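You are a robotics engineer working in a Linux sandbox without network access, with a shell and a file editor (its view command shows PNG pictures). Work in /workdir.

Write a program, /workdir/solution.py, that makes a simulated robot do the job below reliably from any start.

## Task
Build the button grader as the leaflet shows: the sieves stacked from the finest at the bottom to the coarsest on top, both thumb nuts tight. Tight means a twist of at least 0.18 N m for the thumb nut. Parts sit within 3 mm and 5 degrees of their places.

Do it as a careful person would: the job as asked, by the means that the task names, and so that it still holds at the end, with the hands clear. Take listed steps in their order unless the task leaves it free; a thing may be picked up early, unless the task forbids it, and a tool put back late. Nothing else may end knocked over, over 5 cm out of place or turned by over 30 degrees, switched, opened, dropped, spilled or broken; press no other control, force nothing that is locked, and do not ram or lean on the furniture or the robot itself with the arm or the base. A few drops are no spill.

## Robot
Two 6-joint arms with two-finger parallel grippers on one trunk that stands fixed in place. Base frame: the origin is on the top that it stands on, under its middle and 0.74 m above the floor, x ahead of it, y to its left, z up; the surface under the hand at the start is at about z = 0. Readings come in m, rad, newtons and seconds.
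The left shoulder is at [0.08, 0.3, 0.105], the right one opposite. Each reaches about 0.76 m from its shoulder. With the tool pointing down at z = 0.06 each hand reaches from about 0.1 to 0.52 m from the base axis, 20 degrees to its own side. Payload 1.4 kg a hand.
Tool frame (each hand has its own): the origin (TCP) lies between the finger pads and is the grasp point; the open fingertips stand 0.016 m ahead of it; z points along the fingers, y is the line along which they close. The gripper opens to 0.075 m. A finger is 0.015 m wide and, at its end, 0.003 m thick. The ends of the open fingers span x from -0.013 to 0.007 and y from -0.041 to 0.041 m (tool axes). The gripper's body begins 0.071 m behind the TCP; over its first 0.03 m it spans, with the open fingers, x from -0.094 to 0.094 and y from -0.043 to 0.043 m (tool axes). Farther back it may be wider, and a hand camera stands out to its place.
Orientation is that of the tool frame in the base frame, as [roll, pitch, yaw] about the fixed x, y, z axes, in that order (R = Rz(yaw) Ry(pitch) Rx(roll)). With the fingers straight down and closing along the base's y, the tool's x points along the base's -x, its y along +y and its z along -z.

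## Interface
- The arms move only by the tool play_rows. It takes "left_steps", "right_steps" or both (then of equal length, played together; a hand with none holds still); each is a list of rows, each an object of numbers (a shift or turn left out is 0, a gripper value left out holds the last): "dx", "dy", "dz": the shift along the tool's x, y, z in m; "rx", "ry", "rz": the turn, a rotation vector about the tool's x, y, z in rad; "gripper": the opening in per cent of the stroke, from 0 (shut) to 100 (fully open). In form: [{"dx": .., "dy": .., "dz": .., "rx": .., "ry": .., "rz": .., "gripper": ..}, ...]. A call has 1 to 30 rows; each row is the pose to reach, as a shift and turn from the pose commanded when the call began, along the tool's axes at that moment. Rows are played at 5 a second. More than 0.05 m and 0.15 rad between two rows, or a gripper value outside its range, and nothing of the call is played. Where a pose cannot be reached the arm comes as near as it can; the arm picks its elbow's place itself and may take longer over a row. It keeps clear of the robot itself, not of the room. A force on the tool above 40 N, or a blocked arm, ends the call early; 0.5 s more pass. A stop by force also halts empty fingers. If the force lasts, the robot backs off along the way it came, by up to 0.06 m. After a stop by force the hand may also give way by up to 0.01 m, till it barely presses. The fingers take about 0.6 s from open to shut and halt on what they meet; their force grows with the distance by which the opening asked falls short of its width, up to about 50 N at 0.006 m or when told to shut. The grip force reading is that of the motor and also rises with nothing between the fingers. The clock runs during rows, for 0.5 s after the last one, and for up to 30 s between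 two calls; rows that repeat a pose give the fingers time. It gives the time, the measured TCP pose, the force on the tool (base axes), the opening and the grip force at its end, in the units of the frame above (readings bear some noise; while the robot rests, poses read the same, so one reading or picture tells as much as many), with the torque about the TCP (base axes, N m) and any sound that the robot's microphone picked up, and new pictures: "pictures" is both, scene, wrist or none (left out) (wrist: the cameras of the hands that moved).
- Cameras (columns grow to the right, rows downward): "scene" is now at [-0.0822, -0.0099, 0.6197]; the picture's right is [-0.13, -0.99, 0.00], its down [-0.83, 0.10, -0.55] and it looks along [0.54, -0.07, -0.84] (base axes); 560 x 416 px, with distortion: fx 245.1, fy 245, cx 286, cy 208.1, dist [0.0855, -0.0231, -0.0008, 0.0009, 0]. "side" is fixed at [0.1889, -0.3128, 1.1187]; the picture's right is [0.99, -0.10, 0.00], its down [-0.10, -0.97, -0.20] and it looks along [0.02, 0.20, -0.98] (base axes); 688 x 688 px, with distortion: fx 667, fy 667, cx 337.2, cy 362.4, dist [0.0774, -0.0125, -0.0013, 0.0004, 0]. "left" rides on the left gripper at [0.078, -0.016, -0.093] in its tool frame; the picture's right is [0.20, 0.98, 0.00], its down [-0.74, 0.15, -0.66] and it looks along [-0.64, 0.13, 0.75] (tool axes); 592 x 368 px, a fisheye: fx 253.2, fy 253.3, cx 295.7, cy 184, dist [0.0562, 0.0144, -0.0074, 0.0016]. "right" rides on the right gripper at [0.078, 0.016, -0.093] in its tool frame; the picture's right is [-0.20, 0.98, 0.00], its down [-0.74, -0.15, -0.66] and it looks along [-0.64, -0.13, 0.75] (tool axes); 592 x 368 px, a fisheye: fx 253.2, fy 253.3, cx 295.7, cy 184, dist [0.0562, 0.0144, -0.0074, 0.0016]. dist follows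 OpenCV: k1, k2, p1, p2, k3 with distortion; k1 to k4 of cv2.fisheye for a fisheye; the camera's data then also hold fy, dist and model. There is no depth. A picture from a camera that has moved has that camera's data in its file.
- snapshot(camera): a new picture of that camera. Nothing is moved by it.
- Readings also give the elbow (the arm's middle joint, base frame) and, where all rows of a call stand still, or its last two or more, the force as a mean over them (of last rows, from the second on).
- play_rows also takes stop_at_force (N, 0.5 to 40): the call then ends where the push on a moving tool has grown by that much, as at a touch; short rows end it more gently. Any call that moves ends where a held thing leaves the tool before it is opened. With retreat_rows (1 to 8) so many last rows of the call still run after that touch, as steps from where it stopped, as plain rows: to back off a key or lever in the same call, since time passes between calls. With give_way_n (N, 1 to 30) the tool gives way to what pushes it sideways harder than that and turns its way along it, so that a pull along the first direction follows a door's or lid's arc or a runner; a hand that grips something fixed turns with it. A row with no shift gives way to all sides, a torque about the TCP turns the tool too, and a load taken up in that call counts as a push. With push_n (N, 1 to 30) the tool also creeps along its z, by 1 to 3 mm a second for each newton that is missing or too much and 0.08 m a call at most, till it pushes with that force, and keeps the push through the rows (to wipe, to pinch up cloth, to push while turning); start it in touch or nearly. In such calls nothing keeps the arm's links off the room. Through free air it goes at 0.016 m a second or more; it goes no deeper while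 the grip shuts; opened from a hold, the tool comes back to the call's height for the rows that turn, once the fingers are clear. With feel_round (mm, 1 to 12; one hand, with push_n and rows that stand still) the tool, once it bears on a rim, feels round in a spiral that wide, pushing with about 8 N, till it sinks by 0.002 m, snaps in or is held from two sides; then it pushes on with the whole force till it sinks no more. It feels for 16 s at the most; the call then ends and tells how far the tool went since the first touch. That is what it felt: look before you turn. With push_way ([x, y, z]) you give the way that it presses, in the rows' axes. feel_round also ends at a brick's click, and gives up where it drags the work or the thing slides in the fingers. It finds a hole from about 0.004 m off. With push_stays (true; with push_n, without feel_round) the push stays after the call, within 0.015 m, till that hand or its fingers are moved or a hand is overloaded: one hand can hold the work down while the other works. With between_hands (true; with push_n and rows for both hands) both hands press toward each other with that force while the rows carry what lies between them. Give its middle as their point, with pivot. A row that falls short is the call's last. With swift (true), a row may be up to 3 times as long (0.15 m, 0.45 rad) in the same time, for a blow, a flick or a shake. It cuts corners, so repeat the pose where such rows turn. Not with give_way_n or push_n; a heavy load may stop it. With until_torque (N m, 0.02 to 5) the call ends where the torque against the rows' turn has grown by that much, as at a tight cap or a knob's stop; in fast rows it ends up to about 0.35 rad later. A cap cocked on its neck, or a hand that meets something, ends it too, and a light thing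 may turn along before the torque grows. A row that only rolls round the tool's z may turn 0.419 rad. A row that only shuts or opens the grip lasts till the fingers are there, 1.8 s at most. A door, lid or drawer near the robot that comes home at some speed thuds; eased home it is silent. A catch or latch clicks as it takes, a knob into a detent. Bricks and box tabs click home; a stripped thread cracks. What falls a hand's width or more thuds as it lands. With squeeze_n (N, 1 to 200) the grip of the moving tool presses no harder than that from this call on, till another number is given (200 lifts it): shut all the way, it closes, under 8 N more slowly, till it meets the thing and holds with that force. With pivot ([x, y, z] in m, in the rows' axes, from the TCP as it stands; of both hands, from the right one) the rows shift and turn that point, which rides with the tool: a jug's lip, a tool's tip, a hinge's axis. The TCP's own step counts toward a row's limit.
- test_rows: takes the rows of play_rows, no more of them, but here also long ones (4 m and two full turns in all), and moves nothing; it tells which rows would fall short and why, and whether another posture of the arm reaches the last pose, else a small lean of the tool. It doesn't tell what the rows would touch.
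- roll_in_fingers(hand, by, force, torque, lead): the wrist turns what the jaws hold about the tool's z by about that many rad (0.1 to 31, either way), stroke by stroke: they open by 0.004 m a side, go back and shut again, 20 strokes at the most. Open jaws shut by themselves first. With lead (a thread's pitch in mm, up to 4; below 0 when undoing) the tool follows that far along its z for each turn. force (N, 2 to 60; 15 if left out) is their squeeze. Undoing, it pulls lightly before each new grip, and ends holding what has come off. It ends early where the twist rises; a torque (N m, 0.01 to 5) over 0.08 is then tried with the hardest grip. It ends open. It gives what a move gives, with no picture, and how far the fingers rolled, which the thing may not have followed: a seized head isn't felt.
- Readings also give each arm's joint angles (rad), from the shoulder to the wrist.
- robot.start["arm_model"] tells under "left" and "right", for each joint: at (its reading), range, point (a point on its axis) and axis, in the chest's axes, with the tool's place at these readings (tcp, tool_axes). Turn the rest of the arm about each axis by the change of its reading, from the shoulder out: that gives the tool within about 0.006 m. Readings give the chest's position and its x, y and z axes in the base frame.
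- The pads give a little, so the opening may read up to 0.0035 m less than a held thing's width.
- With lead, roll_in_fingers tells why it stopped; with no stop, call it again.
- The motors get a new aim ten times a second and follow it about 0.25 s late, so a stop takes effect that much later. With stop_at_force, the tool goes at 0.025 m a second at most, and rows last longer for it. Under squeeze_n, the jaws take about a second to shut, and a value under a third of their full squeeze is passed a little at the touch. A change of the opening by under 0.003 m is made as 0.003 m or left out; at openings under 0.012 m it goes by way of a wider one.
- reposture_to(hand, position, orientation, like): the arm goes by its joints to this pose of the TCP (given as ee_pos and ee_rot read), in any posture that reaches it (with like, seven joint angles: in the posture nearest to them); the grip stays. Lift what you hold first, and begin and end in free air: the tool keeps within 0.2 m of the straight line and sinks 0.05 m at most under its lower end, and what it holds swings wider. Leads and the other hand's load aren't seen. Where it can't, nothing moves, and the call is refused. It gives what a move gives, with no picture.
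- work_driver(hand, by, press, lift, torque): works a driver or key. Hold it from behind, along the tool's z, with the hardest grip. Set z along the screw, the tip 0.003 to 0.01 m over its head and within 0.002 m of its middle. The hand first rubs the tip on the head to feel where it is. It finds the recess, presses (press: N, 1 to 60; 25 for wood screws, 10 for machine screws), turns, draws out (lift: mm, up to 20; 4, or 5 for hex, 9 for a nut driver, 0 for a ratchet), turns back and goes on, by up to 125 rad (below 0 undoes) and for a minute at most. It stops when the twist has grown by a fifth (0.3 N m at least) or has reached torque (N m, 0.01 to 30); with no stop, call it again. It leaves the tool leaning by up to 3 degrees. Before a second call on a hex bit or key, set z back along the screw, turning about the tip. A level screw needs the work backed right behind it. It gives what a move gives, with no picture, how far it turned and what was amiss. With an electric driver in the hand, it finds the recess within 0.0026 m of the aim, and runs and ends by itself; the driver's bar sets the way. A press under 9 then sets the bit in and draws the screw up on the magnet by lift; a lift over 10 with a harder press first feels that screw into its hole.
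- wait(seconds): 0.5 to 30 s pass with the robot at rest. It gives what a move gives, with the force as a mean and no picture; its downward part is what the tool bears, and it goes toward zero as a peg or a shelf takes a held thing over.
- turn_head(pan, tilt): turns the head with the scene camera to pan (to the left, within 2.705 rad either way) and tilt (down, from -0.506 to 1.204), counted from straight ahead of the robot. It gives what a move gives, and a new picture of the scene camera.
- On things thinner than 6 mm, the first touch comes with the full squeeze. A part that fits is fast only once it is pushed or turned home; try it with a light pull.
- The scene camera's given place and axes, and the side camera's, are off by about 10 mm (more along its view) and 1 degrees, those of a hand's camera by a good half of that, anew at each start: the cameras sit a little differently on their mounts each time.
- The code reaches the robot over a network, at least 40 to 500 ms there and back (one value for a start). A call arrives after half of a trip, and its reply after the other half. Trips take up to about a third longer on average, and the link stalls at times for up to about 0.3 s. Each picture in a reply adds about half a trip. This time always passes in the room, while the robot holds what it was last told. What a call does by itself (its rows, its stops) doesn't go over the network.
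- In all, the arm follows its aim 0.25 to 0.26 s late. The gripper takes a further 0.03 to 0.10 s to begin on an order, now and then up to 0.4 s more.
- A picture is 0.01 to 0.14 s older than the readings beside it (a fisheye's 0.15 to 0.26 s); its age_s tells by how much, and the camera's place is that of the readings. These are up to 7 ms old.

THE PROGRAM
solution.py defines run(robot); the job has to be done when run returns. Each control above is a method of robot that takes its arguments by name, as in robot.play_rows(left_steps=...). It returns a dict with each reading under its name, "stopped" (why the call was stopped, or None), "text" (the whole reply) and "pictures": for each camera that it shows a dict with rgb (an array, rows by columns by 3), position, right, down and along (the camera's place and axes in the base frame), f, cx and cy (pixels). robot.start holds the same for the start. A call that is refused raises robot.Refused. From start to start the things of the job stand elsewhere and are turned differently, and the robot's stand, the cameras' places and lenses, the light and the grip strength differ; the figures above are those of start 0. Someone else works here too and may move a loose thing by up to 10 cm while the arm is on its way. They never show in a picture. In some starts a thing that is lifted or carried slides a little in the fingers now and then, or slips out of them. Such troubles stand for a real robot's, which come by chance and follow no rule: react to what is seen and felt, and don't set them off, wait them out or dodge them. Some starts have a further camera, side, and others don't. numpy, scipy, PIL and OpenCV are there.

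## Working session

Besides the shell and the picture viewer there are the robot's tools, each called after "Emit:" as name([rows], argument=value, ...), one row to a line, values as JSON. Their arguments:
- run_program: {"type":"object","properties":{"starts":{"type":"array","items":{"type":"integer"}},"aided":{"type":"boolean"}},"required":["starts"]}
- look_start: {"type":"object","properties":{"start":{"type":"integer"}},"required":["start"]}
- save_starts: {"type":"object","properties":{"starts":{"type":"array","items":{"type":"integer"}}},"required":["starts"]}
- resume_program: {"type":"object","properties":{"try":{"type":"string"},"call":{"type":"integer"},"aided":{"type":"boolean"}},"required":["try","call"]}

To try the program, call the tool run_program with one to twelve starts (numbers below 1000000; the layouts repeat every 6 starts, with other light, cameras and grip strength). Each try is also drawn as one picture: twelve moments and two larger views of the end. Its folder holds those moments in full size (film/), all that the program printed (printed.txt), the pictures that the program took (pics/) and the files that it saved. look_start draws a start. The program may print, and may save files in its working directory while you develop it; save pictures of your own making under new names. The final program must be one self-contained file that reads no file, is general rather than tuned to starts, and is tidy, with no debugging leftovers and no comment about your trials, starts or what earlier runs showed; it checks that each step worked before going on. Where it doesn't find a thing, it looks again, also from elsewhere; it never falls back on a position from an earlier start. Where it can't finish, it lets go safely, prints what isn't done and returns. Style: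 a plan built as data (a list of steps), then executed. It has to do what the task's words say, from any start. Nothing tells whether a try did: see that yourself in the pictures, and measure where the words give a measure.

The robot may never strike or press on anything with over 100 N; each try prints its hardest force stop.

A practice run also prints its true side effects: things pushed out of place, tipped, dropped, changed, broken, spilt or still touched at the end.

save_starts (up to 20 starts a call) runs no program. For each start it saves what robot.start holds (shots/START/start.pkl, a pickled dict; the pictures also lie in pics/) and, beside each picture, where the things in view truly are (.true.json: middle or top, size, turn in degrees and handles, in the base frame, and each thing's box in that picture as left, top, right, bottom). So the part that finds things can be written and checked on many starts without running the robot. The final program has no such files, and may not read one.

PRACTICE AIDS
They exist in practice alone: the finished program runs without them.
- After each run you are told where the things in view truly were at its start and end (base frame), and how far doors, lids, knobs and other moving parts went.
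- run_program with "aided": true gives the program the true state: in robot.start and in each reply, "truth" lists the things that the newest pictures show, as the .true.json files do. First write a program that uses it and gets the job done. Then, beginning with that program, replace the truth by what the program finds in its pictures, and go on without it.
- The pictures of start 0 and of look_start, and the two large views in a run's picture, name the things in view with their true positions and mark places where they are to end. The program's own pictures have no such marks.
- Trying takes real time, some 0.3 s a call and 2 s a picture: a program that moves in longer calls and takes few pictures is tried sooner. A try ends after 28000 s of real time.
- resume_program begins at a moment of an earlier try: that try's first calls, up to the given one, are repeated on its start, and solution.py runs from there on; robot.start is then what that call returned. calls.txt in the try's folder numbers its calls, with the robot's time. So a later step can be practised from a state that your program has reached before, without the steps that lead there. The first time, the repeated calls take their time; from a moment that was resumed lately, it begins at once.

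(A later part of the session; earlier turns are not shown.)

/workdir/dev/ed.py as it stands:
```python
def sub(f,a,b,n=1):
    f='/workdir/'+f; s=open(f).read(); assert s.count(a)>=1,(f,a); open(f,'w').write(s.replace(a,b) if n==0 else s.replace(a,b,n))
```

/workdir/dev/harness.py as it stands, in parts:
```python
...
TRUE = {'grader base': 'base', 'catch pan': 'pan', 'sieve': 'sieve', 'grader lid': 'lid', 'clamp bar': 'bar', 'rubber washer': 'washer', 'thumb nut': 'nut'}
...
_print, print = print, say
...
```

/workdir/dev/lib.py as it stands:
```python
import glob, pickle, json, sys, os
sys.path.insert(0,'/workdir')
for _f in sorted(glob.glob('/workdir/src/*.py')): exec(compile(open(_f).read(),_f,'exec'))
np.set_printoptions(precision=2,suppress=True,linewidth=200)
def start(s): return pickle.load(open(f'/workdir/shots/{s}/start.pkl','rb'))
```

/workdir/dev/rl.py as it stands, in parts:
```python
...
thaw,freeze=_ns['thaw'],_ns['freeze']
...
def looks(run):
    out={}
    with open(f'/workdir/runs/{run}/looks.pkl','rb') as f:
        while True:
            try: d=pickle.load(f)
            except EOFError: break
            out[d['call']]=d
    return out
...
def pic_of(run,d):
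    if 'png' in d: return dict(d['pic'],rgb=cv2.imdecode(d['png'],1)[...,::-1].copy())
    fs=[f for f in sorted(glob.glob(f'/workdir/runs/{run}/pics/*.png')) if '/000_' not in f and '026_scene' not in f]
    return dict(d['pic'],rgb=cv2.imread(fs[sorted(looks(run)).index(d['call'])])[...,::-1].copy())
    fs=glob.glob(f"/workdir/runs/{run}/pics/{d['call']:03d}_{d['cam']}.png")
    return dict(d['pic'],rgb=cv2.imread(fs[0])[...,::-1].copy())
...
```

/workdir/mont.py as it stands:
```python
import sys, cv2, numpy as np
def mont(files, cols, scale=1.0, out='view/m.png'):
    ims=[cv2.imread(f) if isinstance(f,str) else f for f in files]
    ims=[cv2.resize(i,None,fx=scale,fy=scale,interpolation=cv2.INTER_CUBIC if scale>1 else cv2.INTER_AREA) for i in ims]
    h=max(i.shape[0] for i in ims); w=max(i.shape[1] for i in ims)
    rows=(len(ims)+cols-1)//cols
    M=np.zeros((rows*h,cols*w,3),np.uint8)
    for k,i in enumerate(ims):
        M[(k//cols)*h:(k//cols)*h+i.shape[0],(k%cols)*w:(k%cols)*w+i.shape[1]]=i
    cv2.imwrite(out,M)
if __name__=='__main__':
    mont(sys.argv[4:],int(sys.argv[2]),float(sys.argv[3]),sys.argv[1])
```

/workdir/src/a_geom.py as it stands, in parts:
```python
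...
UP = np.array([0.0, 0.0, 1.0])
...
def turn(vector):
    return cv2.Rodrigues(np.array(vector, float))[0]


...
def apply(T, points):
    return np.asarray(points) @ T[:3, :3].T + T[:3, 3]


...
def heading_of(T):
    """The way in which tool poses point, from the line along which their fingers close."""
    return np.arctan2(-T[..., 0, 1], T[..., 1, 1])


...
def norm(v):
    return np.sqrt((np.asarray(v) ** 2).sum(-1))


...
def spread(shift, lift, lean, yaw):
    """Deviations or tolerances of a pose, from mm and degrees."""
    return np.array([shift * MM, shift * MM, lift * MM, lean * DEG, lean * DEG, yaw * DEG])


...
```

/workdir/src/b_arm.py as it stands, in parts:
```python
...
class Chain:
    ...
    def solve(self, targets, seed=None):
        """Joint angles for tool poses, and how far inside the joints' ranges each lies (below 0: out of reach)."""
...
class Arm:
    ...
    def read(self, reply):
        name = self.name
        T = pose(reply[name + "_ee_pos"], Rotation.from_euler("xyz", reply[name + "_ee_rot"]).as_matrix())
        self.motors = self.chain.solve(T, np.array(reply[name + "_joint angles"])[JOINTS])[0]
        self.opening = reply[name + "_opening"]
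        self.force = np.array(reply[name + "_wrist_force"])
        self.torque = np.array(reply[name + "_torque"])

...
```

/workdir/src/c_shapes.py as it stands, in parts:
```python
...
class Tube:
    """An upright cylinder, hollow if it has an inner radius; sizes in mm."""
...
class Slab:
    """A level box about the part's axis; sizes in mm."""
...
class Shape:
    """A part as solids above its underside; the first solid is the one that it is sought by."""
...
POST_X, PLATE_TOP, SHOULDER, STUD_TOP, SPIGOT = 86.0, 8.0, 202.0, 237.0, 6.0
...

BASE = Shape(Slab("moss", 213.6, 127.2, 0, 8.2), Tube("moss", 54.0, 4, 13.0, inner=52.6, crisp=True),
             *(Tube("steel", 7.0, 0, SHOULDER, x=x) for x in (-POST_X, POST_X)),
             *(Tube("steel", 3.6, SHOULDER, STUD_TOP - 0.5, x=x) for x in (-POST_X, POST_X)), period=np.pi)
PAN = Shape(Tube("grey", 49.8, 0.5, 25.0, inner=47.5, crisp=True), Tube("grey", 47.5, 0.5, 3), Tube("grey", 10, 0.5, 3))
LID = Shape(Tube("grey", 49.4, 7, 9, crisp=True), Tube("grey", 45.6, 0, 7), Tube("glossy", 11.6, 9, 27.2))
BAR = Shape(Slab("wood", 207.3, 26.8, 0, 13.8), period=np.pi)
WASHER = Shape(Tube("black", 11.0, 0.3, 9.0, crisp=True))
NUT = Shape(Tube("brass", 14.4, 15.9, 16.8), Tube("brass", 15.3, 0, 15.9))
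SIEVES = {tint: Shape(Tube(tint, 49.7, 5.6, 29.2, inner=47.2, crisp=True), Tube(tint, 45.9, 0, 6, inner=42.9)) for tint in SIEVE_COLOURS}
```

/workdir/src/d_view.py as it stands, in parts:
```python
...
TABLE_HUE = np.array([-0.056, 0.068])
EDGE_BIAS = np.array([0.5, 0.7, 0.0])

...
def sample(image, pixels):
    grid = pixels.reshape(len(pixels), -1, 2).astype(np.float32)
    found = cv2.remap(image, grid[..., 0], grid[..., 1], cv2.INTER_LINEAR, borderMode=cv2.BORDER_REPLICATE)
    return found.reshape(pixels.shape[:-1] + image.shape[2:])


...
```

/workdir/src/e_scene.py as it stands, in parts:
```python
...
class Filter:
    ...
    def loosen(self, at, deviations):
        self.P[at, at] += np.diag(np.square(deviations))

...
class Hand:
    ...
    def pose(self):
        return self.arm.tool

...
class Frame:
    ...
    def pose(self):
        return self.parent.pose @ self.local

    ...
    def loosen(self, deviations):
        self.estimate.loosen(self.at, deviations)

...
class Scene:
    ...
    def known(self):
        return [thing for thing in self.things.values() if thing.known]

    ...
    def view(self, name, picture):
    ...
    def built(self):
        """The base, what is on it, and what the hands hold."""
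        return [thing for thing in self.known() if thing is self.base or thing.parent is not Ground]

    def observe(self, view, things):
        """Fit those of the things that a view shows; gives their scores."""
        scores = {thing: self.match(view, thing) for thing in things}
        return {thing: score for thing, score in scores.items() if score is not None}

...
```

View /workdir/view/m.png

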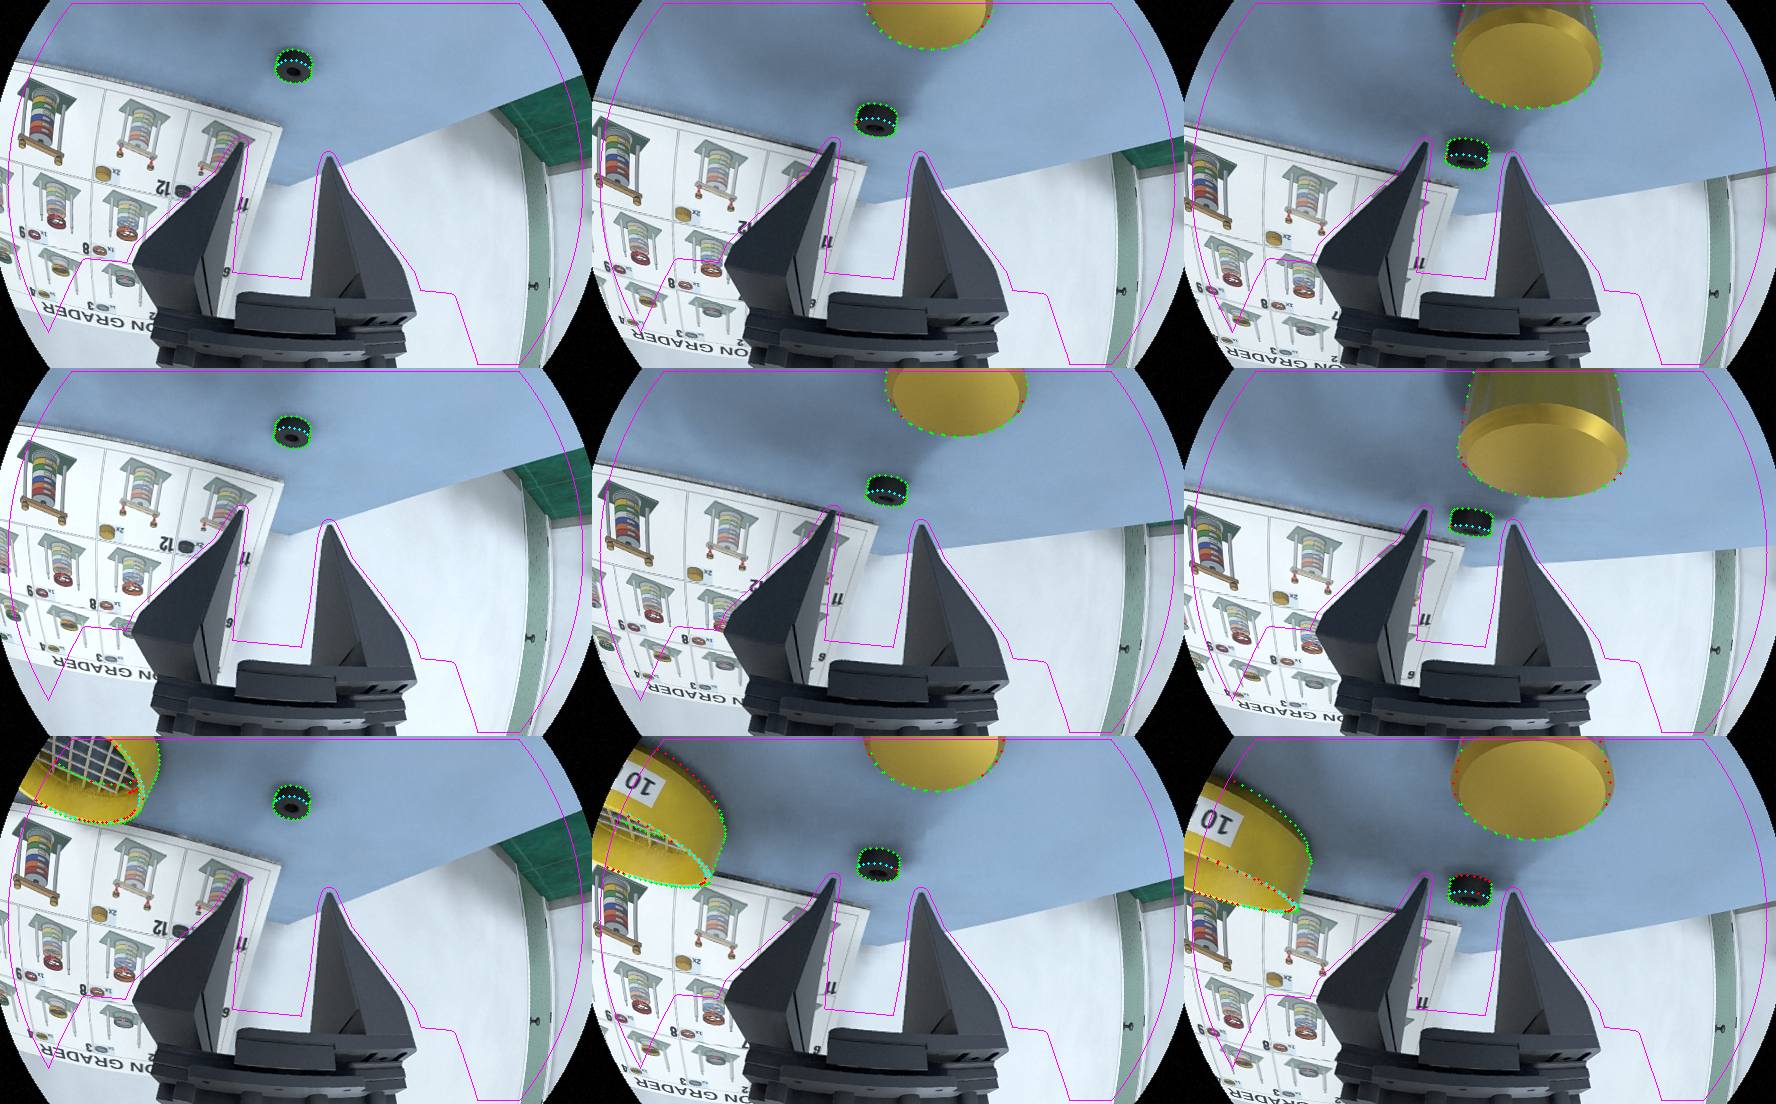

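```bash
cd /workdir && python3 - <<'EOF'
import json,glob
for s in range(0,8):
    f=glob.glob(f'shots/{s}/pics/*scene*.true.json')[0]
    d=json.load(open(f)); d=d if isinstance(d,list) else d.get('things',d)
    print(s,[(t['name'],t.get('size')) for t in d if t['name'] in('rubber washer','thumb nut','clamp bar','grader lid','catch pan','grader base')][:8])
EOF
cat dev/dims2.py | head -70
```

```text
0 [('grader base', [0.216, 0.128, 0.237]), ('catch pan', [0.1, 0.1, 0.026]), ('grader lid', [0.1, 0.1, 0.028]), ('clamp bar', [0.208, 0.028, 0.014]), ('rubber washer', [0.023, 0.023, 0.01]), ('rubber washer', [0.023, 0.023, 0.01]), ('thumb nut', [0.032, 0.032, 0.018]), ('thumb nut', [0.032, 0.032, 0.018])]
1 [('grader base', [0.216, 0.128, 0.237]), ('catch pan', [0.1, 0.1, 0.026]), ('grader lid', [0.1, 0.1, 0.028]), ('clamp bar', [0.208, 0.028, 0.014]), ('rubber washer', [0.023, 0.023, 0.01]), ('rubber washer', [0.023, 0.023, 0.01]), ('thumb nut', [0.032, 0.032, 0.018]), ('thumb nut', [0.032, 0.032, 0.018])]
2 [('grader base', [0.216, 0.128, 0.237]), ('catch pan', [0.1, 0.1, 0.026]), ('grader lid', [0.1, 0.1, 0.028]), ('clamp bar', [0.208, 0.028, 0.014]), ('rubber washer', [0.023, 0.023, 0.01]), ('rubber washer', [0.023, 0.023, 0.01]), ('thumb nut', [0.032, 0.032, 0.018]), ('thumb nut', [0.032, 0.032, 0.018])]
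3 [('grader base', [0.216, 0.128, 0.237]), ('catch pan', [0.1, 0.1, 0.026]), ('grader lid', [0.1, 0.1, 0.028]), ('clamp bar', [0.208, 0.028, 0.014]), ('rubber washer', [0.023, 0.023, 0.01]), ('rubber washer', [0.023, 0.023, 0.01]), ('thumb nut', [0.032, 0.032, 0.018]), ('thumb nut', [0.032, 0.032, 0.018])]
4 [('grader base', [0.216, 0.128, 0.237]), ('catch pan', [0.1, 0.1, 0.026]), ('grader lid', [0.1, 0.1, 0.028]), ('clamp bar', [0.208, 0.028, 0.014]), ('rubber washer', [0.023, 0.023, 0.01]), ('rubber washer', [0.023, 0.023, 0.01]), ('thumb nut', [0.032, 0.032, 0.018]), ('thumb nut', [0.032, 0.032, 0.018])]
5 [('grader base', [0.216, 0.128, 0.237]), ('catch pan', [0.1, 0.1, 0.026]), ('grader lid', [0.1, 0.1, 0.028]), ('clamp bar', [0.208, 0.028, 0.014]), ('rubber washer', [0.023, 0.023, 0.01]), ('rubber washer', [0.023, 0.023, 0.01]), ('thumb nut', [0.032, 0.032, 0.018]), ('thumb nut', [0.032, 0.032, 0.018])]
6 [('grader base', [0.216, 0.128, 0.237]), ('catch pan', [0.1, 0.1, 0.026]), ('grader lid', [0.1, 0.1, 0.028]), ('clamp bar', [0.208, 0.028, 0.014]), ('rubber washer', [0.023, 0.023, 0.01]), ('rubber washer', [0.023, 0.023, 0.01]), ('thumb nut', [0.032, 0.032, 0.018]), ('thumb nut', [0.032, 0.032, 0.018])]
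7 [('grader base', [0.216, 0.128, 0.237]), ('catch pan', [0.1, 0.1, 0.026]), ('grader lid', [0.1, 0.1, 0.028]), ('clamp bar', [0.208, 0.028, 0.014]), ('rubber washer', [0.023, 0.023, 0.01]), ('rubber washer', [0.023, 0.023, 0.01]), ('thumb nut', [0.032, 0.032, 0.018]), ('thumb nut', [0.032, 0.032, 0.018])]
from rl import *
from scipy.spatial import cKDTree
D=dict(sR=50,sri=47,sz0=6,srs=46,srsi=43,szs=8,sH=30,pR=50,pri=47,pH=26,pz0=0.2,lR=50,lz0=6,lz1=9,lk=12,lH=28,nR=16,nH=18,nc=1.5,wR=11.5,wH=10,pt=8,pr=7,sh=202,sr=4,st=237,px=86,bL=215,bW=128,gi=51.5,go=54.5,gt=12,rL=208,rW=28,rH=14)
D={k:v+0.0137*(1+i/7) for i,(k,v) in enumerate(D.items())}
def shapes(d):
    o={t:Shape(Tube(t,d['sR'],d['sz0'],d['sH'],inner=d['sri'],crisp=True),Tube(t,d['srs'],0,d['szs'],inner=d['srsi'])) for t in SIEVE_COLOURS}
    o['base']=Shape(Slab('moss',d['bL'],d['bW'],0,d['pt']),Tube('moss',d['go'],4,d['gt'],inner=d['gi'],crisp=True),*(Tube('steel',d['pr'],0,d['sh'],x=x) for x in (-d['px'],d['px'])),*(Tube('steel',d['sr'],d['sh'],d['st'],x=x) for x in (-d['px'],d['px'])),period=np.pi)
    o['pan']=Shape(Tube('grey',d['pR'],d['pz0'],d['pH'],inner=d['pri'],crisp=True),Tube('grey',47,0,3))
    o['lid']=Shape(Tube('grey',d['lR'],d['lz0'],d['lz1'],crisp=True),Tube('grey',46,0,d['lz0']),Tube('black',d['lk'],d['lz1'],d['lH']))
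    o['bar']=Shape(Slab('wood',d['rL'],d['rW'],0,d['rH']),period=np.pi)
    o['washer 1']=o['washer 2']=Shape(Tube('black',d['wR'],0,d['wH'],crisp=True))
    o['nut 1']=o['nut 2']=Shape(Tube('brass',d['nR']-d['nc'],d['nH']-d['nc'],d['nH']),Tube('brass',d['nR'],0,d['nH']-d['nc']))
    return o
OWN={'s':list(SIEVE_COLOURS),'p':['pan'],'l':['lid'],'n':['nut 1','nut 2'],'w':['washer 1','washer 2'],'r':['bar'],'b':['base'],'g':['base']}
def owners(k): return ['base'] if k in('pt','pr','sh','sr','st','px') else OWN[k[0]]
class Cam: pass
class Obj:
    slopes=np.zeros((6,STATES))
views=[]; objs={}
SH=shapes(D)
def add(s,sc,v,r,tr,key):
    c=Cam(); c.pose=v.camera.pose.copy(); c.cast=v.camera.cast; c.slopes=np.zeros((6,STATES)); v.camera=c; here=[]
    for t in sc.known():
        tt=min([x for x in tr if x['name'] in TRUE and t.name in TRUE[x['name']]],key=lambda x:norm(np.array(x['centre'])[:2]-t.pose[:2,3]),default=None)
        ground=t.parent is Ground and tt is not None
        k=(s,t.name,tuple(tt['centre'])) if ground else (s,t.name,key)
        if k not in objs:
            o=objs[k]=Obj(); o.name=t.name; o.pose=t.pose.copy(); o.prior=spread(3,3,3,3); o.T0=o.pose
            if ground:
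                o.T0=flat(*tt['centre'][:2],0,yaw_of(t.pose)+(wrap(tt['yaw']*DEG-yaw_of(t.pose),np.pi) if t.shape.period else 0)); o.prior=spread(.3,.02,.02,.3)
        here.append((objs[k],(r.get(t) or 0)>0.5))
    if sum(b for _,b in here)>=2: v.rgb=v.rgb.astype(np.float16); views.append(dict(v=v,here=here,C0=c.pose.copy()))
for s in range(4):
    L=pickle.load(open(f'runs/004_start{s}/log.pkl','rb')); arms,sc=fresh(L[0])
    T=json.load(open(f'shots/{s}/pics/000_scene.true.json'))['things']; tr=truth_of(T)
    for k,t in tr.items(): sc.things[k].put(Ground,true_pose(t),spread(.3,.1,.1,.3)); sc.things[k].known=True
    def rd(d):
        for h,a in arms.items():
            m=a.motors; a.read(d); sc.moved(a,np.abs(a.motors-m))
    for d in [d for d in L if d.get('tag')=='finger'][:3]:
        rd(d); [sc.calibrate(h,d['pictures'][h]) for h in HANDS]
    for i,d in enumerate([d for d in L[1:] if d.get('tag')!='finger']):
        rd(d)
        for h in HANDS:
            v=sc.view(h,d['pictures'][h])
            if i==0: sc.balance(v)
            r={t:sc.match(v,t) for t in sc.known()}
            if i%2==0: add(s,sc,v,r,T,None)
for spec in sys.argv[1:]:
    run,step=spec.split(':'); L=looks(run)
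    for c,d in list(L.items())[::int(step)]:
        w=thaw(d['state']); sc=w.scene
        if d['cam']=='scene' or not sc.base.known: continue
        for a in w.arms.values():
            if a.held: a.held.loosen(spread(2,2,2,0.5))
        v=sc.view(d['cam'],pic_of(run,d)); add(run[-6:],sc,v,{t:sc.match(v,t) for t in sc.known()},d['truth'],(run,c))
used=list({id(o):o for w in views for o,b in w['here'] if b}.values())
for i,o in enumerate(used): o.at=len(views)*6+i*6
keys=list(D); K0=6*(len(views)+len(used)); N=K0+len(keys)+2; bias=np.zeros(2); D0=dict(D); print(len(views),len(used))
for it in range(6):
    SH=shapes(D); SP={k:shapes({**D,k:D[k]+0.002}) for k in keys}
    for o in objs.values(): o.shape=SH[o.name]
    H=np.zeros((N,N)); g=np.zeros(N); R=[]
    for i,w in enumerate(views):
        v=w['v']; v.rgb=v.rgb.astype(np.float32)
        for t,seen in w['here']:
            if not seen: continue
            n=t.name; tr=Trace(v,t,[o for o,_ in w['here'] if o is not t and (o.name=='base' or norm(o.pose[:2,3]-t.pose[:2,3])<0.2 or o.pose[2,3]>0.02)])
            if len(tr.pixels)<8: continue
            off,wo=v.edges(tr.pixels,tr.normals,tr.marks,4.0 if it<2 else 2.0); kind=np.eye(2)[tr.marks[:,7].astype(int)]; off=off-(kind@bias)[:,None]
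```

```bash
cd /workdir && sed -n 70,120p dev/dims2.py; sed -n 1,40p dev/vis.py
```

```text
            off,wo=v.edges(tr.pixels,tr.normals,tr.marks,4.0 if it<2 else 2.0); kind=np.eye(2)[tr.marks[:,7].astype(int)]; off=off-(kind@bias)[:,None]
            j=(wo/(1+(off/1.5)**2)).argmax(1); off=off[np.arange(len(j)),j]; ok=wo[np.arange(len(j)),j]>0; R.append(off[ok])
            T=t.pose; eye=apply(inverse(T),v.camera.pose[:3,3]); P=t.shape.outline(eye)[0]; P=P[cKDTree(v.pixels(apply(T,P))).query(tr.pixels)[1]]
            ks=[k for k in keys if n in owners(k)]; cols=[]
            for k in ks:
                Q=SP[k][n].outline(eye)[0]; dd,j=cKDTree(Q).query(P); cols.append((dd<1e-5)*(((Q[j]-P)@T[:3,:3].T)*tr.rows[:,:3]).sum(1)/0.002)
            A=np.c_[-tr.rows@adjoint(v.camera.pose),tr.rows@adjoint(T),np.array(cols).T,kind]
            ix=np.r_[i*6:i*6+6,t.at:t.at+6,[K0+keys.index(k) for k in ks],N-2,N-1]
            W=ok*tr.weights/(1+(off/(1.2 if it<2 else 0.5))**2)/0.7**2
            H[np.ix_(ix,ix)]+=A.T@(W[:,None]*A); g[ix]+=A.T@(W*off)
        v.rgb=v.rgb.astype(np.float16)
        p=1/spread(5,5,1.5,1.5)**2; H[range(i*6,i*6+6),range(i*6,i*6+6)]+=p; g[i*6:i*6+6]+=p*twist_of(inverse(v.camera.pose)@w['C0'])
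    for o in used:
        p=1/o.prior**2; r=range(o.at,o.at+6); H[r,r]+=p; g[o.at:o.at+6]+=p*twist_of(inverse(o.pose)@o.T0)
    for j,k in enumerate(keys): p=1/(0.3 if k in('sR','sH','pR','pH','lR','lH','nH','wH','st','bW','rL','rW','rH','pz0') else 3)**2; H[K0+j,K0+j]+=p; g[K0+j]+=p*(D0[k]-D[k])
    H[-1,-1]+=1; H[-2,-2]+=1; dx=np.linalg.solve(H,g)
    for i,w in enumerate(views): w['v'].camera.pose=w['v'].camera.pose@twist(dx[i*6:i*6+6])
    for o in used: o.pose=o.pose@twist(dx[o.at:o.at+6])
    for j,k in enumerate(keys): D[k]+=dx[K0+j]
    bias+=dx[-2:]; R=np.concatenate(R); print(it,len(R),round(np.median(np.abs(R)),3),bias.round(2).tolist())
C=np.linalg.inv(H); sd=np.sqrt(np.diag(C))[K0:]
print(' '.join(f'{k}={D[k]:.1f}({e:.1f})' for k,e in zip(keys,sd)))
from lib import *
from mont import mont
TRUE={'grader base':['base'],'catch pan':['pan'],'sieve':list(SIEVE_COLOURS),'grader lid':['lid'],'clamp bar':['bar'],'rubber washer':['washer 1','washer 2'],'thumb nut':['nut 1','nut 2']}
def truth_of(things):
    out={}; n={}
    for t in things:
        if t['name'] in TRUE:
            k=n.get(t['name'],0); n[t['name']]=k+1; out[TRUE[t['name']][k]]=t
    return out
def true_pose(t): return flat(t['centre'][0],t['centre'][1],t['foot_top_z'][0],t['yaw']*DEG)
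def errs(scene,tr):
    o={}
    for t in scene.known():
        c=apply(t.pose,UP*t.shape.height/2)
        o[t.name]=min([(c-v['centre'])*1000 for k,v in tr.items() if k.split()[0]==t.name.split()[-1]],key=norm,default=np.zeros(3))
    return o
def overlay(scene,view,rgb,zoom=2,mask=True,things=None,gamma=1.0):
    im=(255*(rgb[...,::-1]/255)**gamma).astype(np.uint8); im=cv2.resize(im,None,fx=zoom,fy=zoom,interpolation=cv2.INTER_CUBIC)
    if mask:
        c,_=cv2.findContours(cv2.resize(view.clear,None,fx=zoom,fy=zoom,interpolation=cv2.INTER_NEAREST),cv2.RETR_LIST,cv2.CHAIN_APPROX_NONE); cv2.drawContours(im,c,-1,(255,0,255),1)
    for t in things or scene.known():
        tr=Trace(view,t,scene.in_front(view,t) if isinstance(t,Thing) else [])
        if len(tr.pixels)==0: continue
        off,ok=view.edges(tr.pixels,tr.normals,tr.marks,2.0); ok=((ok>0)&(np.abs(off)<1.2)).any(1)
        for p,k,m in zip(tr.pixels,ok,tr.marks[:,7]): cv2.circle(im,tuple(np.round((p+0.5)*zoom-0.5).astype(int).tolist()),1,((255,255,0) if m==1 else (0,255,0)) if k else (0,0,255),-1)
    return im
def fresh(st):
    arms={h:Arm(h,st) for h in HANDS}; return arms,Scene(arms)
```

```bash
cd /workdir && python3 - <<'EOF'
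s=open('dev/dims2.py').read()
s=s.replace("o['washer 1']=o['washer 2']=Shape(Tube('black',d['wR'],0,d['wH'],crisp=True))","o['washer 1']=o['washer 2']=o['left washer']=o['right washer']=Shape(Tube('black',d['wR'],d['wz'],d['wH'],crisp=True))")
s=s.replace("o['nut 1']=o['nut 2']=Shape(Tube('brass',d['nR']-d['nc'],d['nH']-d['nc'],d['nH']),Tube('brass',d['nR'],0,d['nH']-d['nc']))","o['nut 1']=o['nut 2']=o['left nut']=o['right nut']=Shape(Tube('brass',d['nr'],d['nh'],d['nH']),Tube('brass',d['nR'],d['nz'],d['nh']))")
s=s.replace("nc=1.5,","nr=14.5,nh=16.3,nz=0.5,wz=0.1,").replace("Tube('black',d['lk']","Tube('glossy',d['lk']")
s=s.replace("'n':['nut 1','nut 2'],'w':['washer 1','washer 2']","'n':['nut 1','nut 2','left nut','right nut'],'w':['washer 1','washer 2','left washer','right washer']")
s=s.replace("t.name in TRUE[x['name']]","t.name.split()[-1] in [n.split()[0] for n in TRUE[x['name']]]+[n for n in TRUE[x['name']] if n==t.name.split()[-1]] or x['name'] in TRUE and t.name in TRUE[x['name']]")
a=s.index("for s in range(4):"); b=s.index("for spec in sys.argv")
s=s[:a]+s[b:]
s=s.replace("(0.3 if k in('sR','sH','pR','pH','lR','lH','nH','wH','st','bW','rL','rW','rH','pz0') else 3)","(0.3 if k in('pz0',) else 2)")
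open('dev/dims3.py','w').write(s)
EOF
time python3 dev/dims3.py 022_start0:3 022_start1:3 019_start1:3 019_start2:3 019_start4:3 021_start1:3 2>&1 | tail
```

```text
200 335
0 75779 1.157 [0.1, 0.55]
1 79015 0.771 [0.2, 0.91]
2 74047 0.553 [0.28, 1.01]
3 74803 0.503 [0.36, 1.07]
4 75276 0.474 [0.43, 1.12]
5 75750 0.452 [0.49, 1.15]
sR=49.8(0.0) sri=47.3(0.0) sz0=5.8(0.0) srs=45.3(0.0) srsi=42.6(0.1) szs=12.1(1.1) sH=29.2(0.0) pR=49.7(0.1) pri=47.4(0.1) pH=25.2(0.2) pz0=0.7(0.2) lR=50.1(0.0) lz0=5.4(0.1) lz1=8.6(0.1) lk=12.0(0.0) lH=27.2(0.1) nR=15.5(0.0) nH=17.0(0.1) nr=15.3(0.0) nh=16.7(0.1) nz=1.5(0.1) wz=-0.3(0.1) wR=11.3(0.0) wH=8.8(0.1) pt=8.2(0.1) pr=6.7(0.0) sh=202.5(0.2) sr=3.8(0.0) st=239.1(0.2) px=87.5(0.0) bL=215.4(0.1) bW=127.5(0.1) gi=53.2(0.0) go=55.0(0.1) gt=12.7(0.1) rL=205.6(0.2) rW=27.3(0.1) rH=13.4(0.0)
real	2m28.234s
user	3m4.369s
sys	0m1.248s
```

```bash
cd /workdir && python3 - <<'EOF'
s=open('dev/dims3.py').read()
s=s.replace("k=(s,t.name,tuple(tt['centre'])) if ground else (s,t.name,key)","k=(s,t.name,key)")
s=s.replace("1/spread(5,5,1.5,1.5)**2","1/spread(12,5,1.5,2.5)**2")
s=s.replace("    if sum(b for _,b in here)>=2:","    if sum(b for _,b in here)>=2 and (not os.environ.get('GROUND') or all(t.parent is Ground for t in sc.known())):")
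open('dev/dims3.py','w').write(s)
EOF
time GROUND=1 python3 dev/dims3.py 022_start0:2 022_start1:2 019_start1:1 019_start2:1 019_start4:1 2>&1 | tail
```

```text
110 419
0 35880 0.798 [0.1, 0.66]
1 40537 0.479 [0.18, 0.9]
2 39484 0.402 [0.21, 0.95]
3 39648 0.383 [0.25, 0.99]
4 39692 0.37 [0.28, 1.02]
5 39635 0.363 [0.31, 1.03]
sR=50.0(0.0) sri=46.8(0.0) sz0=5.6(0.1) srs=45.8(0.1) srsi=42.7(0.1) szs=3.2(0.1) sH=29.1(0.1) pR=49.7(0.1) pri=47.1(0.1) pH=24.9(0.1) pz0=0.5(0.2) lR=49.7(0.0) lz0=6.6(0.1) lz1=8.7(0.1) lk=12.2(0.0) lH=27.0(0.1) nR=15.8(0.0) nH=16.7(0.1) nr=15.7(0.0) nh=16.5(0.1) nz=0.2(0.2) wz=-0.2(0.1) wR=11.5(0.0) wH=9.0(0.1) pt=8.3(0.1) pr=7.1(0.0) sh=202.8(0.2) sr=3.8(0.1) st=240.2(0.2) px=86.1(0.1) bL=214.7(0.2) bW=127.8(0.1) gi=51.9(0.1) go=55.1(0.1) gt=14.6(0.1) rL=208.0(0.3) rW=27.6(0.2) rH=13.8(0.1)
real	2m21.366s
user	3m51.746s
sys	0m1.161s
```

```bash
cd /workdir && python3 - <<'EOF'
s=open('dev/dims3.py').read()
s=s.replace("N=K0+len(keys)+2; bias=np.zeros(2)","RUNS=sorted({w['run'] for w in views}); NB=3+len(RUNS); N=K0+len(keys)+NB; bias=np.zeros(NB)")
s=s.replace("views.append(dict(v=v,","views.append(dict(run=s+cam,v=v,").replace("def add(s,sc,v,r,tr,key):","def add(s,sc,v,r,tr,key):\n    cam=key[2][0]").replace("(run,c))","(run,c,d['cam']))")
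s=s.replace("kind=np.eye(2)[tr.marks[:,7].astype(int)]; off=","a,b=(sample(v.rgb,tr.pixels+k*2.5*tr.normals).sum(-1) for k in (-1,1)); kind=np.c_[np.eye(2)[tr.marks[:,7].astype(int)],(a-b)/(a+b+1),np.tile(np.eye(len(RUNS))[RUNS.index(w['run'])],(len(a),1))]; off=")
s=s.replace("N-2,N-1]","np.arange(N-NB,N)]")
s=s.replace("H[-1,-1]+=1; H[-2,-2]+=1;","r=range(N-NB,N); p=np.r_[1,1,1,np.full(NB-3,100)]; H[r,r]+=p; g[N-NB:]-=p*bias;")
s=s.replace("bias+=dx[-2:]","bias+=dx[-NB:]").replace("for it in range(6):","for it in range(8):").replace("print(len(views),len(used))","print(len(views),len(used),RUNS)")
s=s.replace("sH=30","sH=29.1").replace("pH=26","pH=25").replace("lH=28","lH=27").replace("nH=18","nH=16.9").replace("wH=10","wH=9").replace("nr=14.5,nh=16.3","nr=15,nh=16.2")
open('dev/dims3.py','w').write(s)
EOF
time GROUND=1 python3 dev/dims3.py 022_start0:2 022_start1:2 019_start1:1 019_start2:1 019_start4:1 020_start3:1 2>&1 | tail
```

```text
Traceback (most recent call last):
  File "/workdir/dev/dims3.py", line 35, in <module>
    run,step=spec.split(':'); L=looks(run)
                                ~~~~~^^^^^
  File "/workdir/dev/rl.py", line 11, in looks
    with open(f'/workdir/runs/{run}/looks.pkl','rb') as f:
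         ~~~~^^^^^^^^^^^^^^^^^^^^^^^^^^^^^^^^^^^^^^^
FileNotFoundError: [Errno 2] No such file or directory: '/workdir/runs/020_start3/looks.pkl'
real	1m43.161s
user	3m15.270s
sys	0m0.290s
```

```bash
cd /workdir && time GROUND=1 OMP_NUM_THREADS=1 python3 dev/dims3.py 022_start0:2 022_start1:2 019_start1:1 019_start2:1 019_start4:1 2>&1 | tail
```

```text
110 419 ['start0l', 'start0r', 'start1l', 'start1r', 'start2l', 'start2r', 'start4l', 'start4r']
0 36508 0.628 [0.23, 0.81, 0.23, -0.03, -0.08, 0.09, -0.05, 0.18, -0.06, 0.02, -0.07]
1 40349 0.452 [0.33, 1.13, 0.01, -0.04, -0.05, 0.08, -0.04, 0.16, -0.06, 0.04, -0.09]
2 38879 0.394 [0.42, 1.22, 0.02, -0.0, -0.03, 0.06, -0.04, 0.13, -0.05, 0.03, -0.09]
3 38889 0.376 [0.49, 1.27, 0.04, 0.03, -0.02, 0.05, -0.04, 0.11, -0.06, 0.03, -0.08]
4 39022 0.363 [0.56, 1.31, 0.06, 0.06, -0.01, 0.05, -0.04, 0.09, -0.06, 0.02, -0.08]
5 39169 0.354 [0.62, 1.32, 0.08, 0.07, -0.0, 0.05, -0.04, 0.07, -0.07, 0.01, -0.08]
6 39225 0.349 [0.67, 1.34, 0.09, 0.09, 0.01, 0.05, -0.05, 0.06, -0.07, 0.01, -0.08]
7 39299 0.345 [0.7, 1.35, 0.1, 0.1, 0.01, 0.05, -0.05, 0.06, -0.08, 0.01, -0.08]
sR=49.5(0.0) sri=47.3(0.0) sz0=5.5(0.1) srs=45.0(0.1) srsi=43.2(0.1) szs=5.2(0.1) sH=29.2(0.1) pR=49.5(0.1) pri=47.4(0.1) pH=24.9(0.1) pz0=0.6(0.2) lR=49.5(0.0) lz0=8.0(0.1) lz1=9.0(0.1) lk=11.8(0.0) lH=27.1(0.1) nR=15.6(0.0) nH=16.8(0.1) nr=15.6(0.0) nh=16.6(0.1) nz=0.7(0.2) wz=-0.0(0.1) wR=11.2(0.0) wH=9.1(0.1) pt=8.4(0.1) pr=6.8(0.0) sh=203.0(0.2) sr=3.6(0.1) st=240.4(0.2) px=86.1(0.1) bL=213.5(0.2) bW=127.1(0.1) gi=52.2(0.1) go=54.8(0.1) gt=15.2(0.1) rL=206.9(0.3) rW=26.5(0.2) rH=13.7(0.1)
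real	2m41.391s
user	2m37.795s
sys	0m1.293s
```

```bash
cd /workdir && python3 - <<'EOF'
s=open('dev/dims3.py').read()
s=s.replace("used=list(","EDGE_BIAS[:]=0\nused=list(",1)
s=s.replace("bias=np.zeros(NB);","bias=np.zeros(NB); bias[:2]=0.3,0.6;").replace("for it in range(8):","for it in range(16):")
s=s.replace("dx=np.linalg.solve(H,g)","dx=np.linalg.solve(H,g)*(1.6 if 2<it<14 else 1)")
s=s.replace("bias.round(2).tolist())","bias.round(2).tolist()[:3 if it<15 else None],*(round(D[k],2) for k in ('sR','wR','nR','lk','pr','rL')))")
open('dev/dims3.py','w').write(s)
EOF
time GROUND=1 OMP_NUM_THREADS=1 python3 dev/dims3.py 022_start0:2 022_start1:2 019_start1:1 019_start2:1 019_start4:1 2>&1 | tail -20
```

```text
110 419 ['start0l', 'start0r', 'start1l', 'start1r', 'start2l', 'start2r', 'start4l', 'start4r']
0 36508 0.988 [-0.0, 0.39, 0.03] 49.87 11.43 15.83 12.05 6.98 207.78
1 37909 0.419 [-0.13, 0.42, -0.12] 49.86 11.39 15.82 12.01 6.99 207.68
2 36704 0.355 [-0.16, 0.41, -0.17] 49.9 11.4 15.87 12.0 7.01 207.76
3 36699 0.343 [-0.21, 0.4, -0.17] 49.94 11.43 15.88 12.15 7.04 207.84
4 36892 0.335 [-0.19, 0.4, -0.17] 49.94 11.42 15.83 12.07 7.03 207.8
5 37033 0.328 [-0.18, 0.38, -0.14] 49.93 11.42 15.82 12.02 7.02 207.75
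6 37170 0.328 [-0.16, 0.37, -0.12] 49.93 11.42 15.8 11.99 7.01 207.71
7 37249 0.331 [-0.15, 0.37, -0.12] 49.93 11.41 15.79 11.97 7.0 207.66
8 37294 0.33 [-0.13, 0.37, -0.14] 49.93 11.4 15.78 11.94 6.99 207.62
9 37298 0.329 [-0.12, 0.38, -0.15] 49.93 11.39 15.78 11.93 6.98 207.57
10 37353 0.327 [-0.12, 0.38, -0.16] 49.93 11.39 15.78 11.91 6.98 207.56
11 37366 0.325 [-0.11, 0.38, -0.16] 49.93 11.38 15.77 11.91 6.97 207.53
12 37367 0.324 [-0.1, 0.38, -0.17] 49.93 11.38 15.77 11.9 6.96 207.53
13 37389 0.325 [-0.1, 0.38, -0.18] 49.93 11.37 15.77 11.9 6.96 207.52
14 37351 0.324 [-0.1, 0.38, -0.18] 49.93 11.37 15.77 11.9 6.95 207.52
15 37337 0.323 [-0.09, 0.38, -0.18, -0.09, -0.03, -0.05, 0.14, -0.02, 0.0, 0.02, 0.03] 49.93 11.36 15.77 11.9 6.95 207.53
sR=49.9(0.0) sri=46.7(0.0) sz0=5.9(0.1) srs=42.9(0.1) srsi=43.1(0.1) szs=9.0(0.1) sH=29.5(0.1) pR=49.7(0.1) pri=47.2(0.1) pH=25.1(0.1) pz0=0.5(0.2) lR=49.7(0.0) lz0=8.3(0.1) lz1=9.0(0.1) lk=11.9(0.0) lH=27.2(0.1) nR=15.8(0.0) nH=16.9(0.1) nr=15.7(0.0) nh=16.7(0.1) nz=0.6(0.2) wz=0.1(0.1) wR=11.4(0.0) wH=9.1(0.1) pt=8.6(0.1) pr=7.0(0.0) sh=202.9(0.2) sr=3.8(0.1) st=236.0(0.2) px=86.2(0.1) bL=214.2(0.2) bW=127.6(0.1) gi=52.1(0.1) go=55.2(0.1) gt=15.5(0.1) rL=207.5(0.3) rW=27.1(0.2) rH=14.0(0.1)
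real	3m28.785s
user	3m26.688s
sys	0m1.692s
```

```bash
cd /workdir && cp -r src dev/src_bak3 && cat > dev/hb.py <<'EOF'
from rl import *
np.set_printoptions(precision=2,floatmode='fixed',suppress=True,linewidth=220)
KIND={'grader base': 'base', 'catch pan': 'pan', 'sieve': 'sieve', 'grader lid': 'lid', 'clamp bar': 'bar', 'rubber washer': 'washer', 'thumb nut': 'nut'}
def true(th,T):
    kind='sieve' if th.name in SIEVES else [p for p in th.name.split() if p not in('left','right','1','2')][0]
    some=[t for t in T if KIND.get(t['name'])==kind]
    return min(some,key=lambda t:norm(apply(th.pose,UP*th.shape.height/2)-t['centre'])) if some else None
H={'pan':26,'lid':28,'bar':14,'washer':10,'nut':18}
for run in sys.argv[1:]:
    out={}
    for c,d in looks(run).items():
        if d['cam']=='scene': continue
        w=thaw(d['state']); arm=w.arms[d['cam']]; th=arm.held
        if not th or norm(th.pose[:2,3]-w.base.pose[:2,3])>0.12: continue
        a,b=true(th,d['truth']),true(w.base,d['truth'])
        if a is None or b is None: continue
        v=w.scene.view(d['cam'],pic_of(run,d))
        th.loosen(spread(3,3,1,0.3)); w.base.loosen(spread(3,0,0,0.5))
        sc=w.scene.observe(v,w.scene.built())
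        if sc.get(th,0)<0.5 or sc.get(w.base,0)<0.5: continue
        kind='sieve' if th.name in SIEVES else th.name.split()[-1]
        e=(apply(th.pose,UP*H.get(kind,30)/2000)-w.base.pose[:3,3])-(np.array(a['centre'])-np.r_[b['centre'][:2],0])
        e=turn((0,0,-heading_of(arm.tool)))@e*1000
        out.setdefault(kind,[]).append(np.r_[e,sc[th],sc[w.base]])
    for k,v in out.items(): print(run,k,len(v),'mean',np.mean(v,0),'sd',np.std(v,0)[:3])
EOF
OMP_NUM_THREADS=1 python3 dev/hb.py 019_start1 019_start2 019_start4 021_start1
python3 - <<'EOF'
import sys; sys.path.insert(0,'dev')
from ed import sub
sub('src/d_view.py','EDGE_BIAS = np.array([0.5, 0.7, 0.0])','EDGE_BIAS = np.array([0.1, -0.35, 0.0])')
f='src/c_shapes.py'
sub(f,'Slab("moss", 213.6, 127.2, 0, 8.2), Tube("moss", 54.0, 4, 13.0, inner=52.6, crisp=True)','Slab("moss", 214.2, 127.6, 0, 8.3), Tube("moss", 54.6, 4, 13.5, inner=52.1, crisp=True)')
sub(f,'Tube("steel", 3.6, SHOULDER','Tube("steel", 3.8, SHOULDER')
sub(f,'Tube("grey", 49.8, 0.5, 25.0, inner=47.5, crisp=True), Tube("grey", 47.5, 0.5, 3)','Tube("grey", 49.8, 0.5, 25.2, inner=47.1, crisp=True), Tube("grey", 47.1, 0.5, 3)')
sub(f,'Tube("grey", 49.4, 7, 9, crisp=True), Tube("grey", 45.6, 0, 7), Tube("glossy", 11.6, 9, 27.2)','Tube("grey", 49.8, 7, 9, crisp=True), Tube("grey", 45.7, 0, 7), Tube("glossy", 11.9, 9, 27.2)')
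sub(f,'Slab("wood", 207.3, 26.8, 0, 13.8)','Slab("wood", 207.6, 27.3, 0, 13.9)')
sub(f,'Tube("black", 11.0, 0.3, 9.0, crisp=True)','Tube("black", 11.35, 0.2, 9.2, crisp=True)')
sub(f,'Shape(Tube("brass", 14.4, 15.9, 16.8), Tube("brass", 15.3, 0, 15.9))','Shape(Tube("brass", 15.75, 0.6, 16.9))')
sub(f,'Tube(tint, 49.7, 5.6, 29.2, inner=47.2, crisp=True), Tube(tint, 45.9, 0, 6, inner=42.9)','Tube(tint, 49.9, 5.9, 29.5, inner=46.8, crisp=True), Tube(tint, 45.8, 0, 6, inner=42.9)')
EOF
cat dev/lib.py | head -20; echo NEW; OMP_NUM_THREADS=1 python3 dev/hb.py 019_start1 019_start2 019_start4 021_start1
```

```text
019_start1 pan 5 mean [0.33 0.62 1.05 0.89 0.68] sd [0.72 0.50 1.69]
019_start1 sieve 26 mean [ 0.48  0.46 -0.99  0.77  0.76] sd [0.94 0.93 0.86]
019_start1 lid 10 mean [-1.33  1.14  1.69  0.75  0.73] sd [0.78 0.66 0.99]
019_start2 pan 4 mean [ 0.31 -0.71 -0.93  0.78  0.76] sd [0.18 0.25 0.37]
019_start2 sieve 31 mean [ 0.81  0.50 -0.63  0.77  0.72] sd [0.75 1.90 0.67]
019_start2 lid 3 mean [-1.35 -1.21  1.16  0.77  0.84] sd [0.55 0.08 0.12]
019_start4 pan 2 mean [-1.14  0.35 -0.04  0.83  0.61] sd [0.21 0.03 0.12]
019_start4 sieve 8 mean [ 0.45  0.49 -0.74  0.76  0.74] sd [0.71 1.40 0.52]
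021_start1 bar 38 mean [ 0.85 -1.75 -1.08  0.86  0.76] sd [1.16 0.74 0.83]
import glob, pickle, json, sys, os
sys.path.insert(0,'/workdir')
for _f in sorted(glob.glob('/workdir/src/*.py')): exec(compile(open(_f).read(),_f,'exec'))
np.set_printoptions(precision=2,suppress=True,linewidth=200)
def start(s): return pickle.load(open(f'/workdir/shots/{s}/start.pkl','rb'))
NEW
019_start1 pan 5 mean [-0.44  0.42  0.11  0.91  0.68] sd [0.28 0.37 0.20]
019_start1 sieve 26 mean [ 0.81  0.33 -1.12  0.82  0.78] sd [0.66 1.03 0.56]
019_start1 lid 10 mean [0.11 0.41 0.75 0.79 0.81] sd [0.68 0.52 0.76]
019_start2 pan 4 mean [ 0.80 -1.10 -0.88  0.87  0.84] sd [0.20 0.37 0.49]
019_start2 sieve 31 mean [ 1.24  0.09 -0.63  0.81  0.76] sd [0.49 2.42 0.61]
019_start2 lid 3 mean [ 0.38 -1.65  0.59  0.85  0.82] sd [0.16 0.21 0.19]
019_start4 pan 2 mean [-0.76  0.14  0.17  0.91  0.64] sd [0.34 0.08 0.06]
019_start4 sieve 8 mean [ 0.58  0.37 -0.76  0.83  0.77] sd [0.58 1.34 0.35]
021_start1 bar 38 mean [ 1.30 -1.03 -1.16  0.91  0.91] sd [0.77 0.53 0.93]
```

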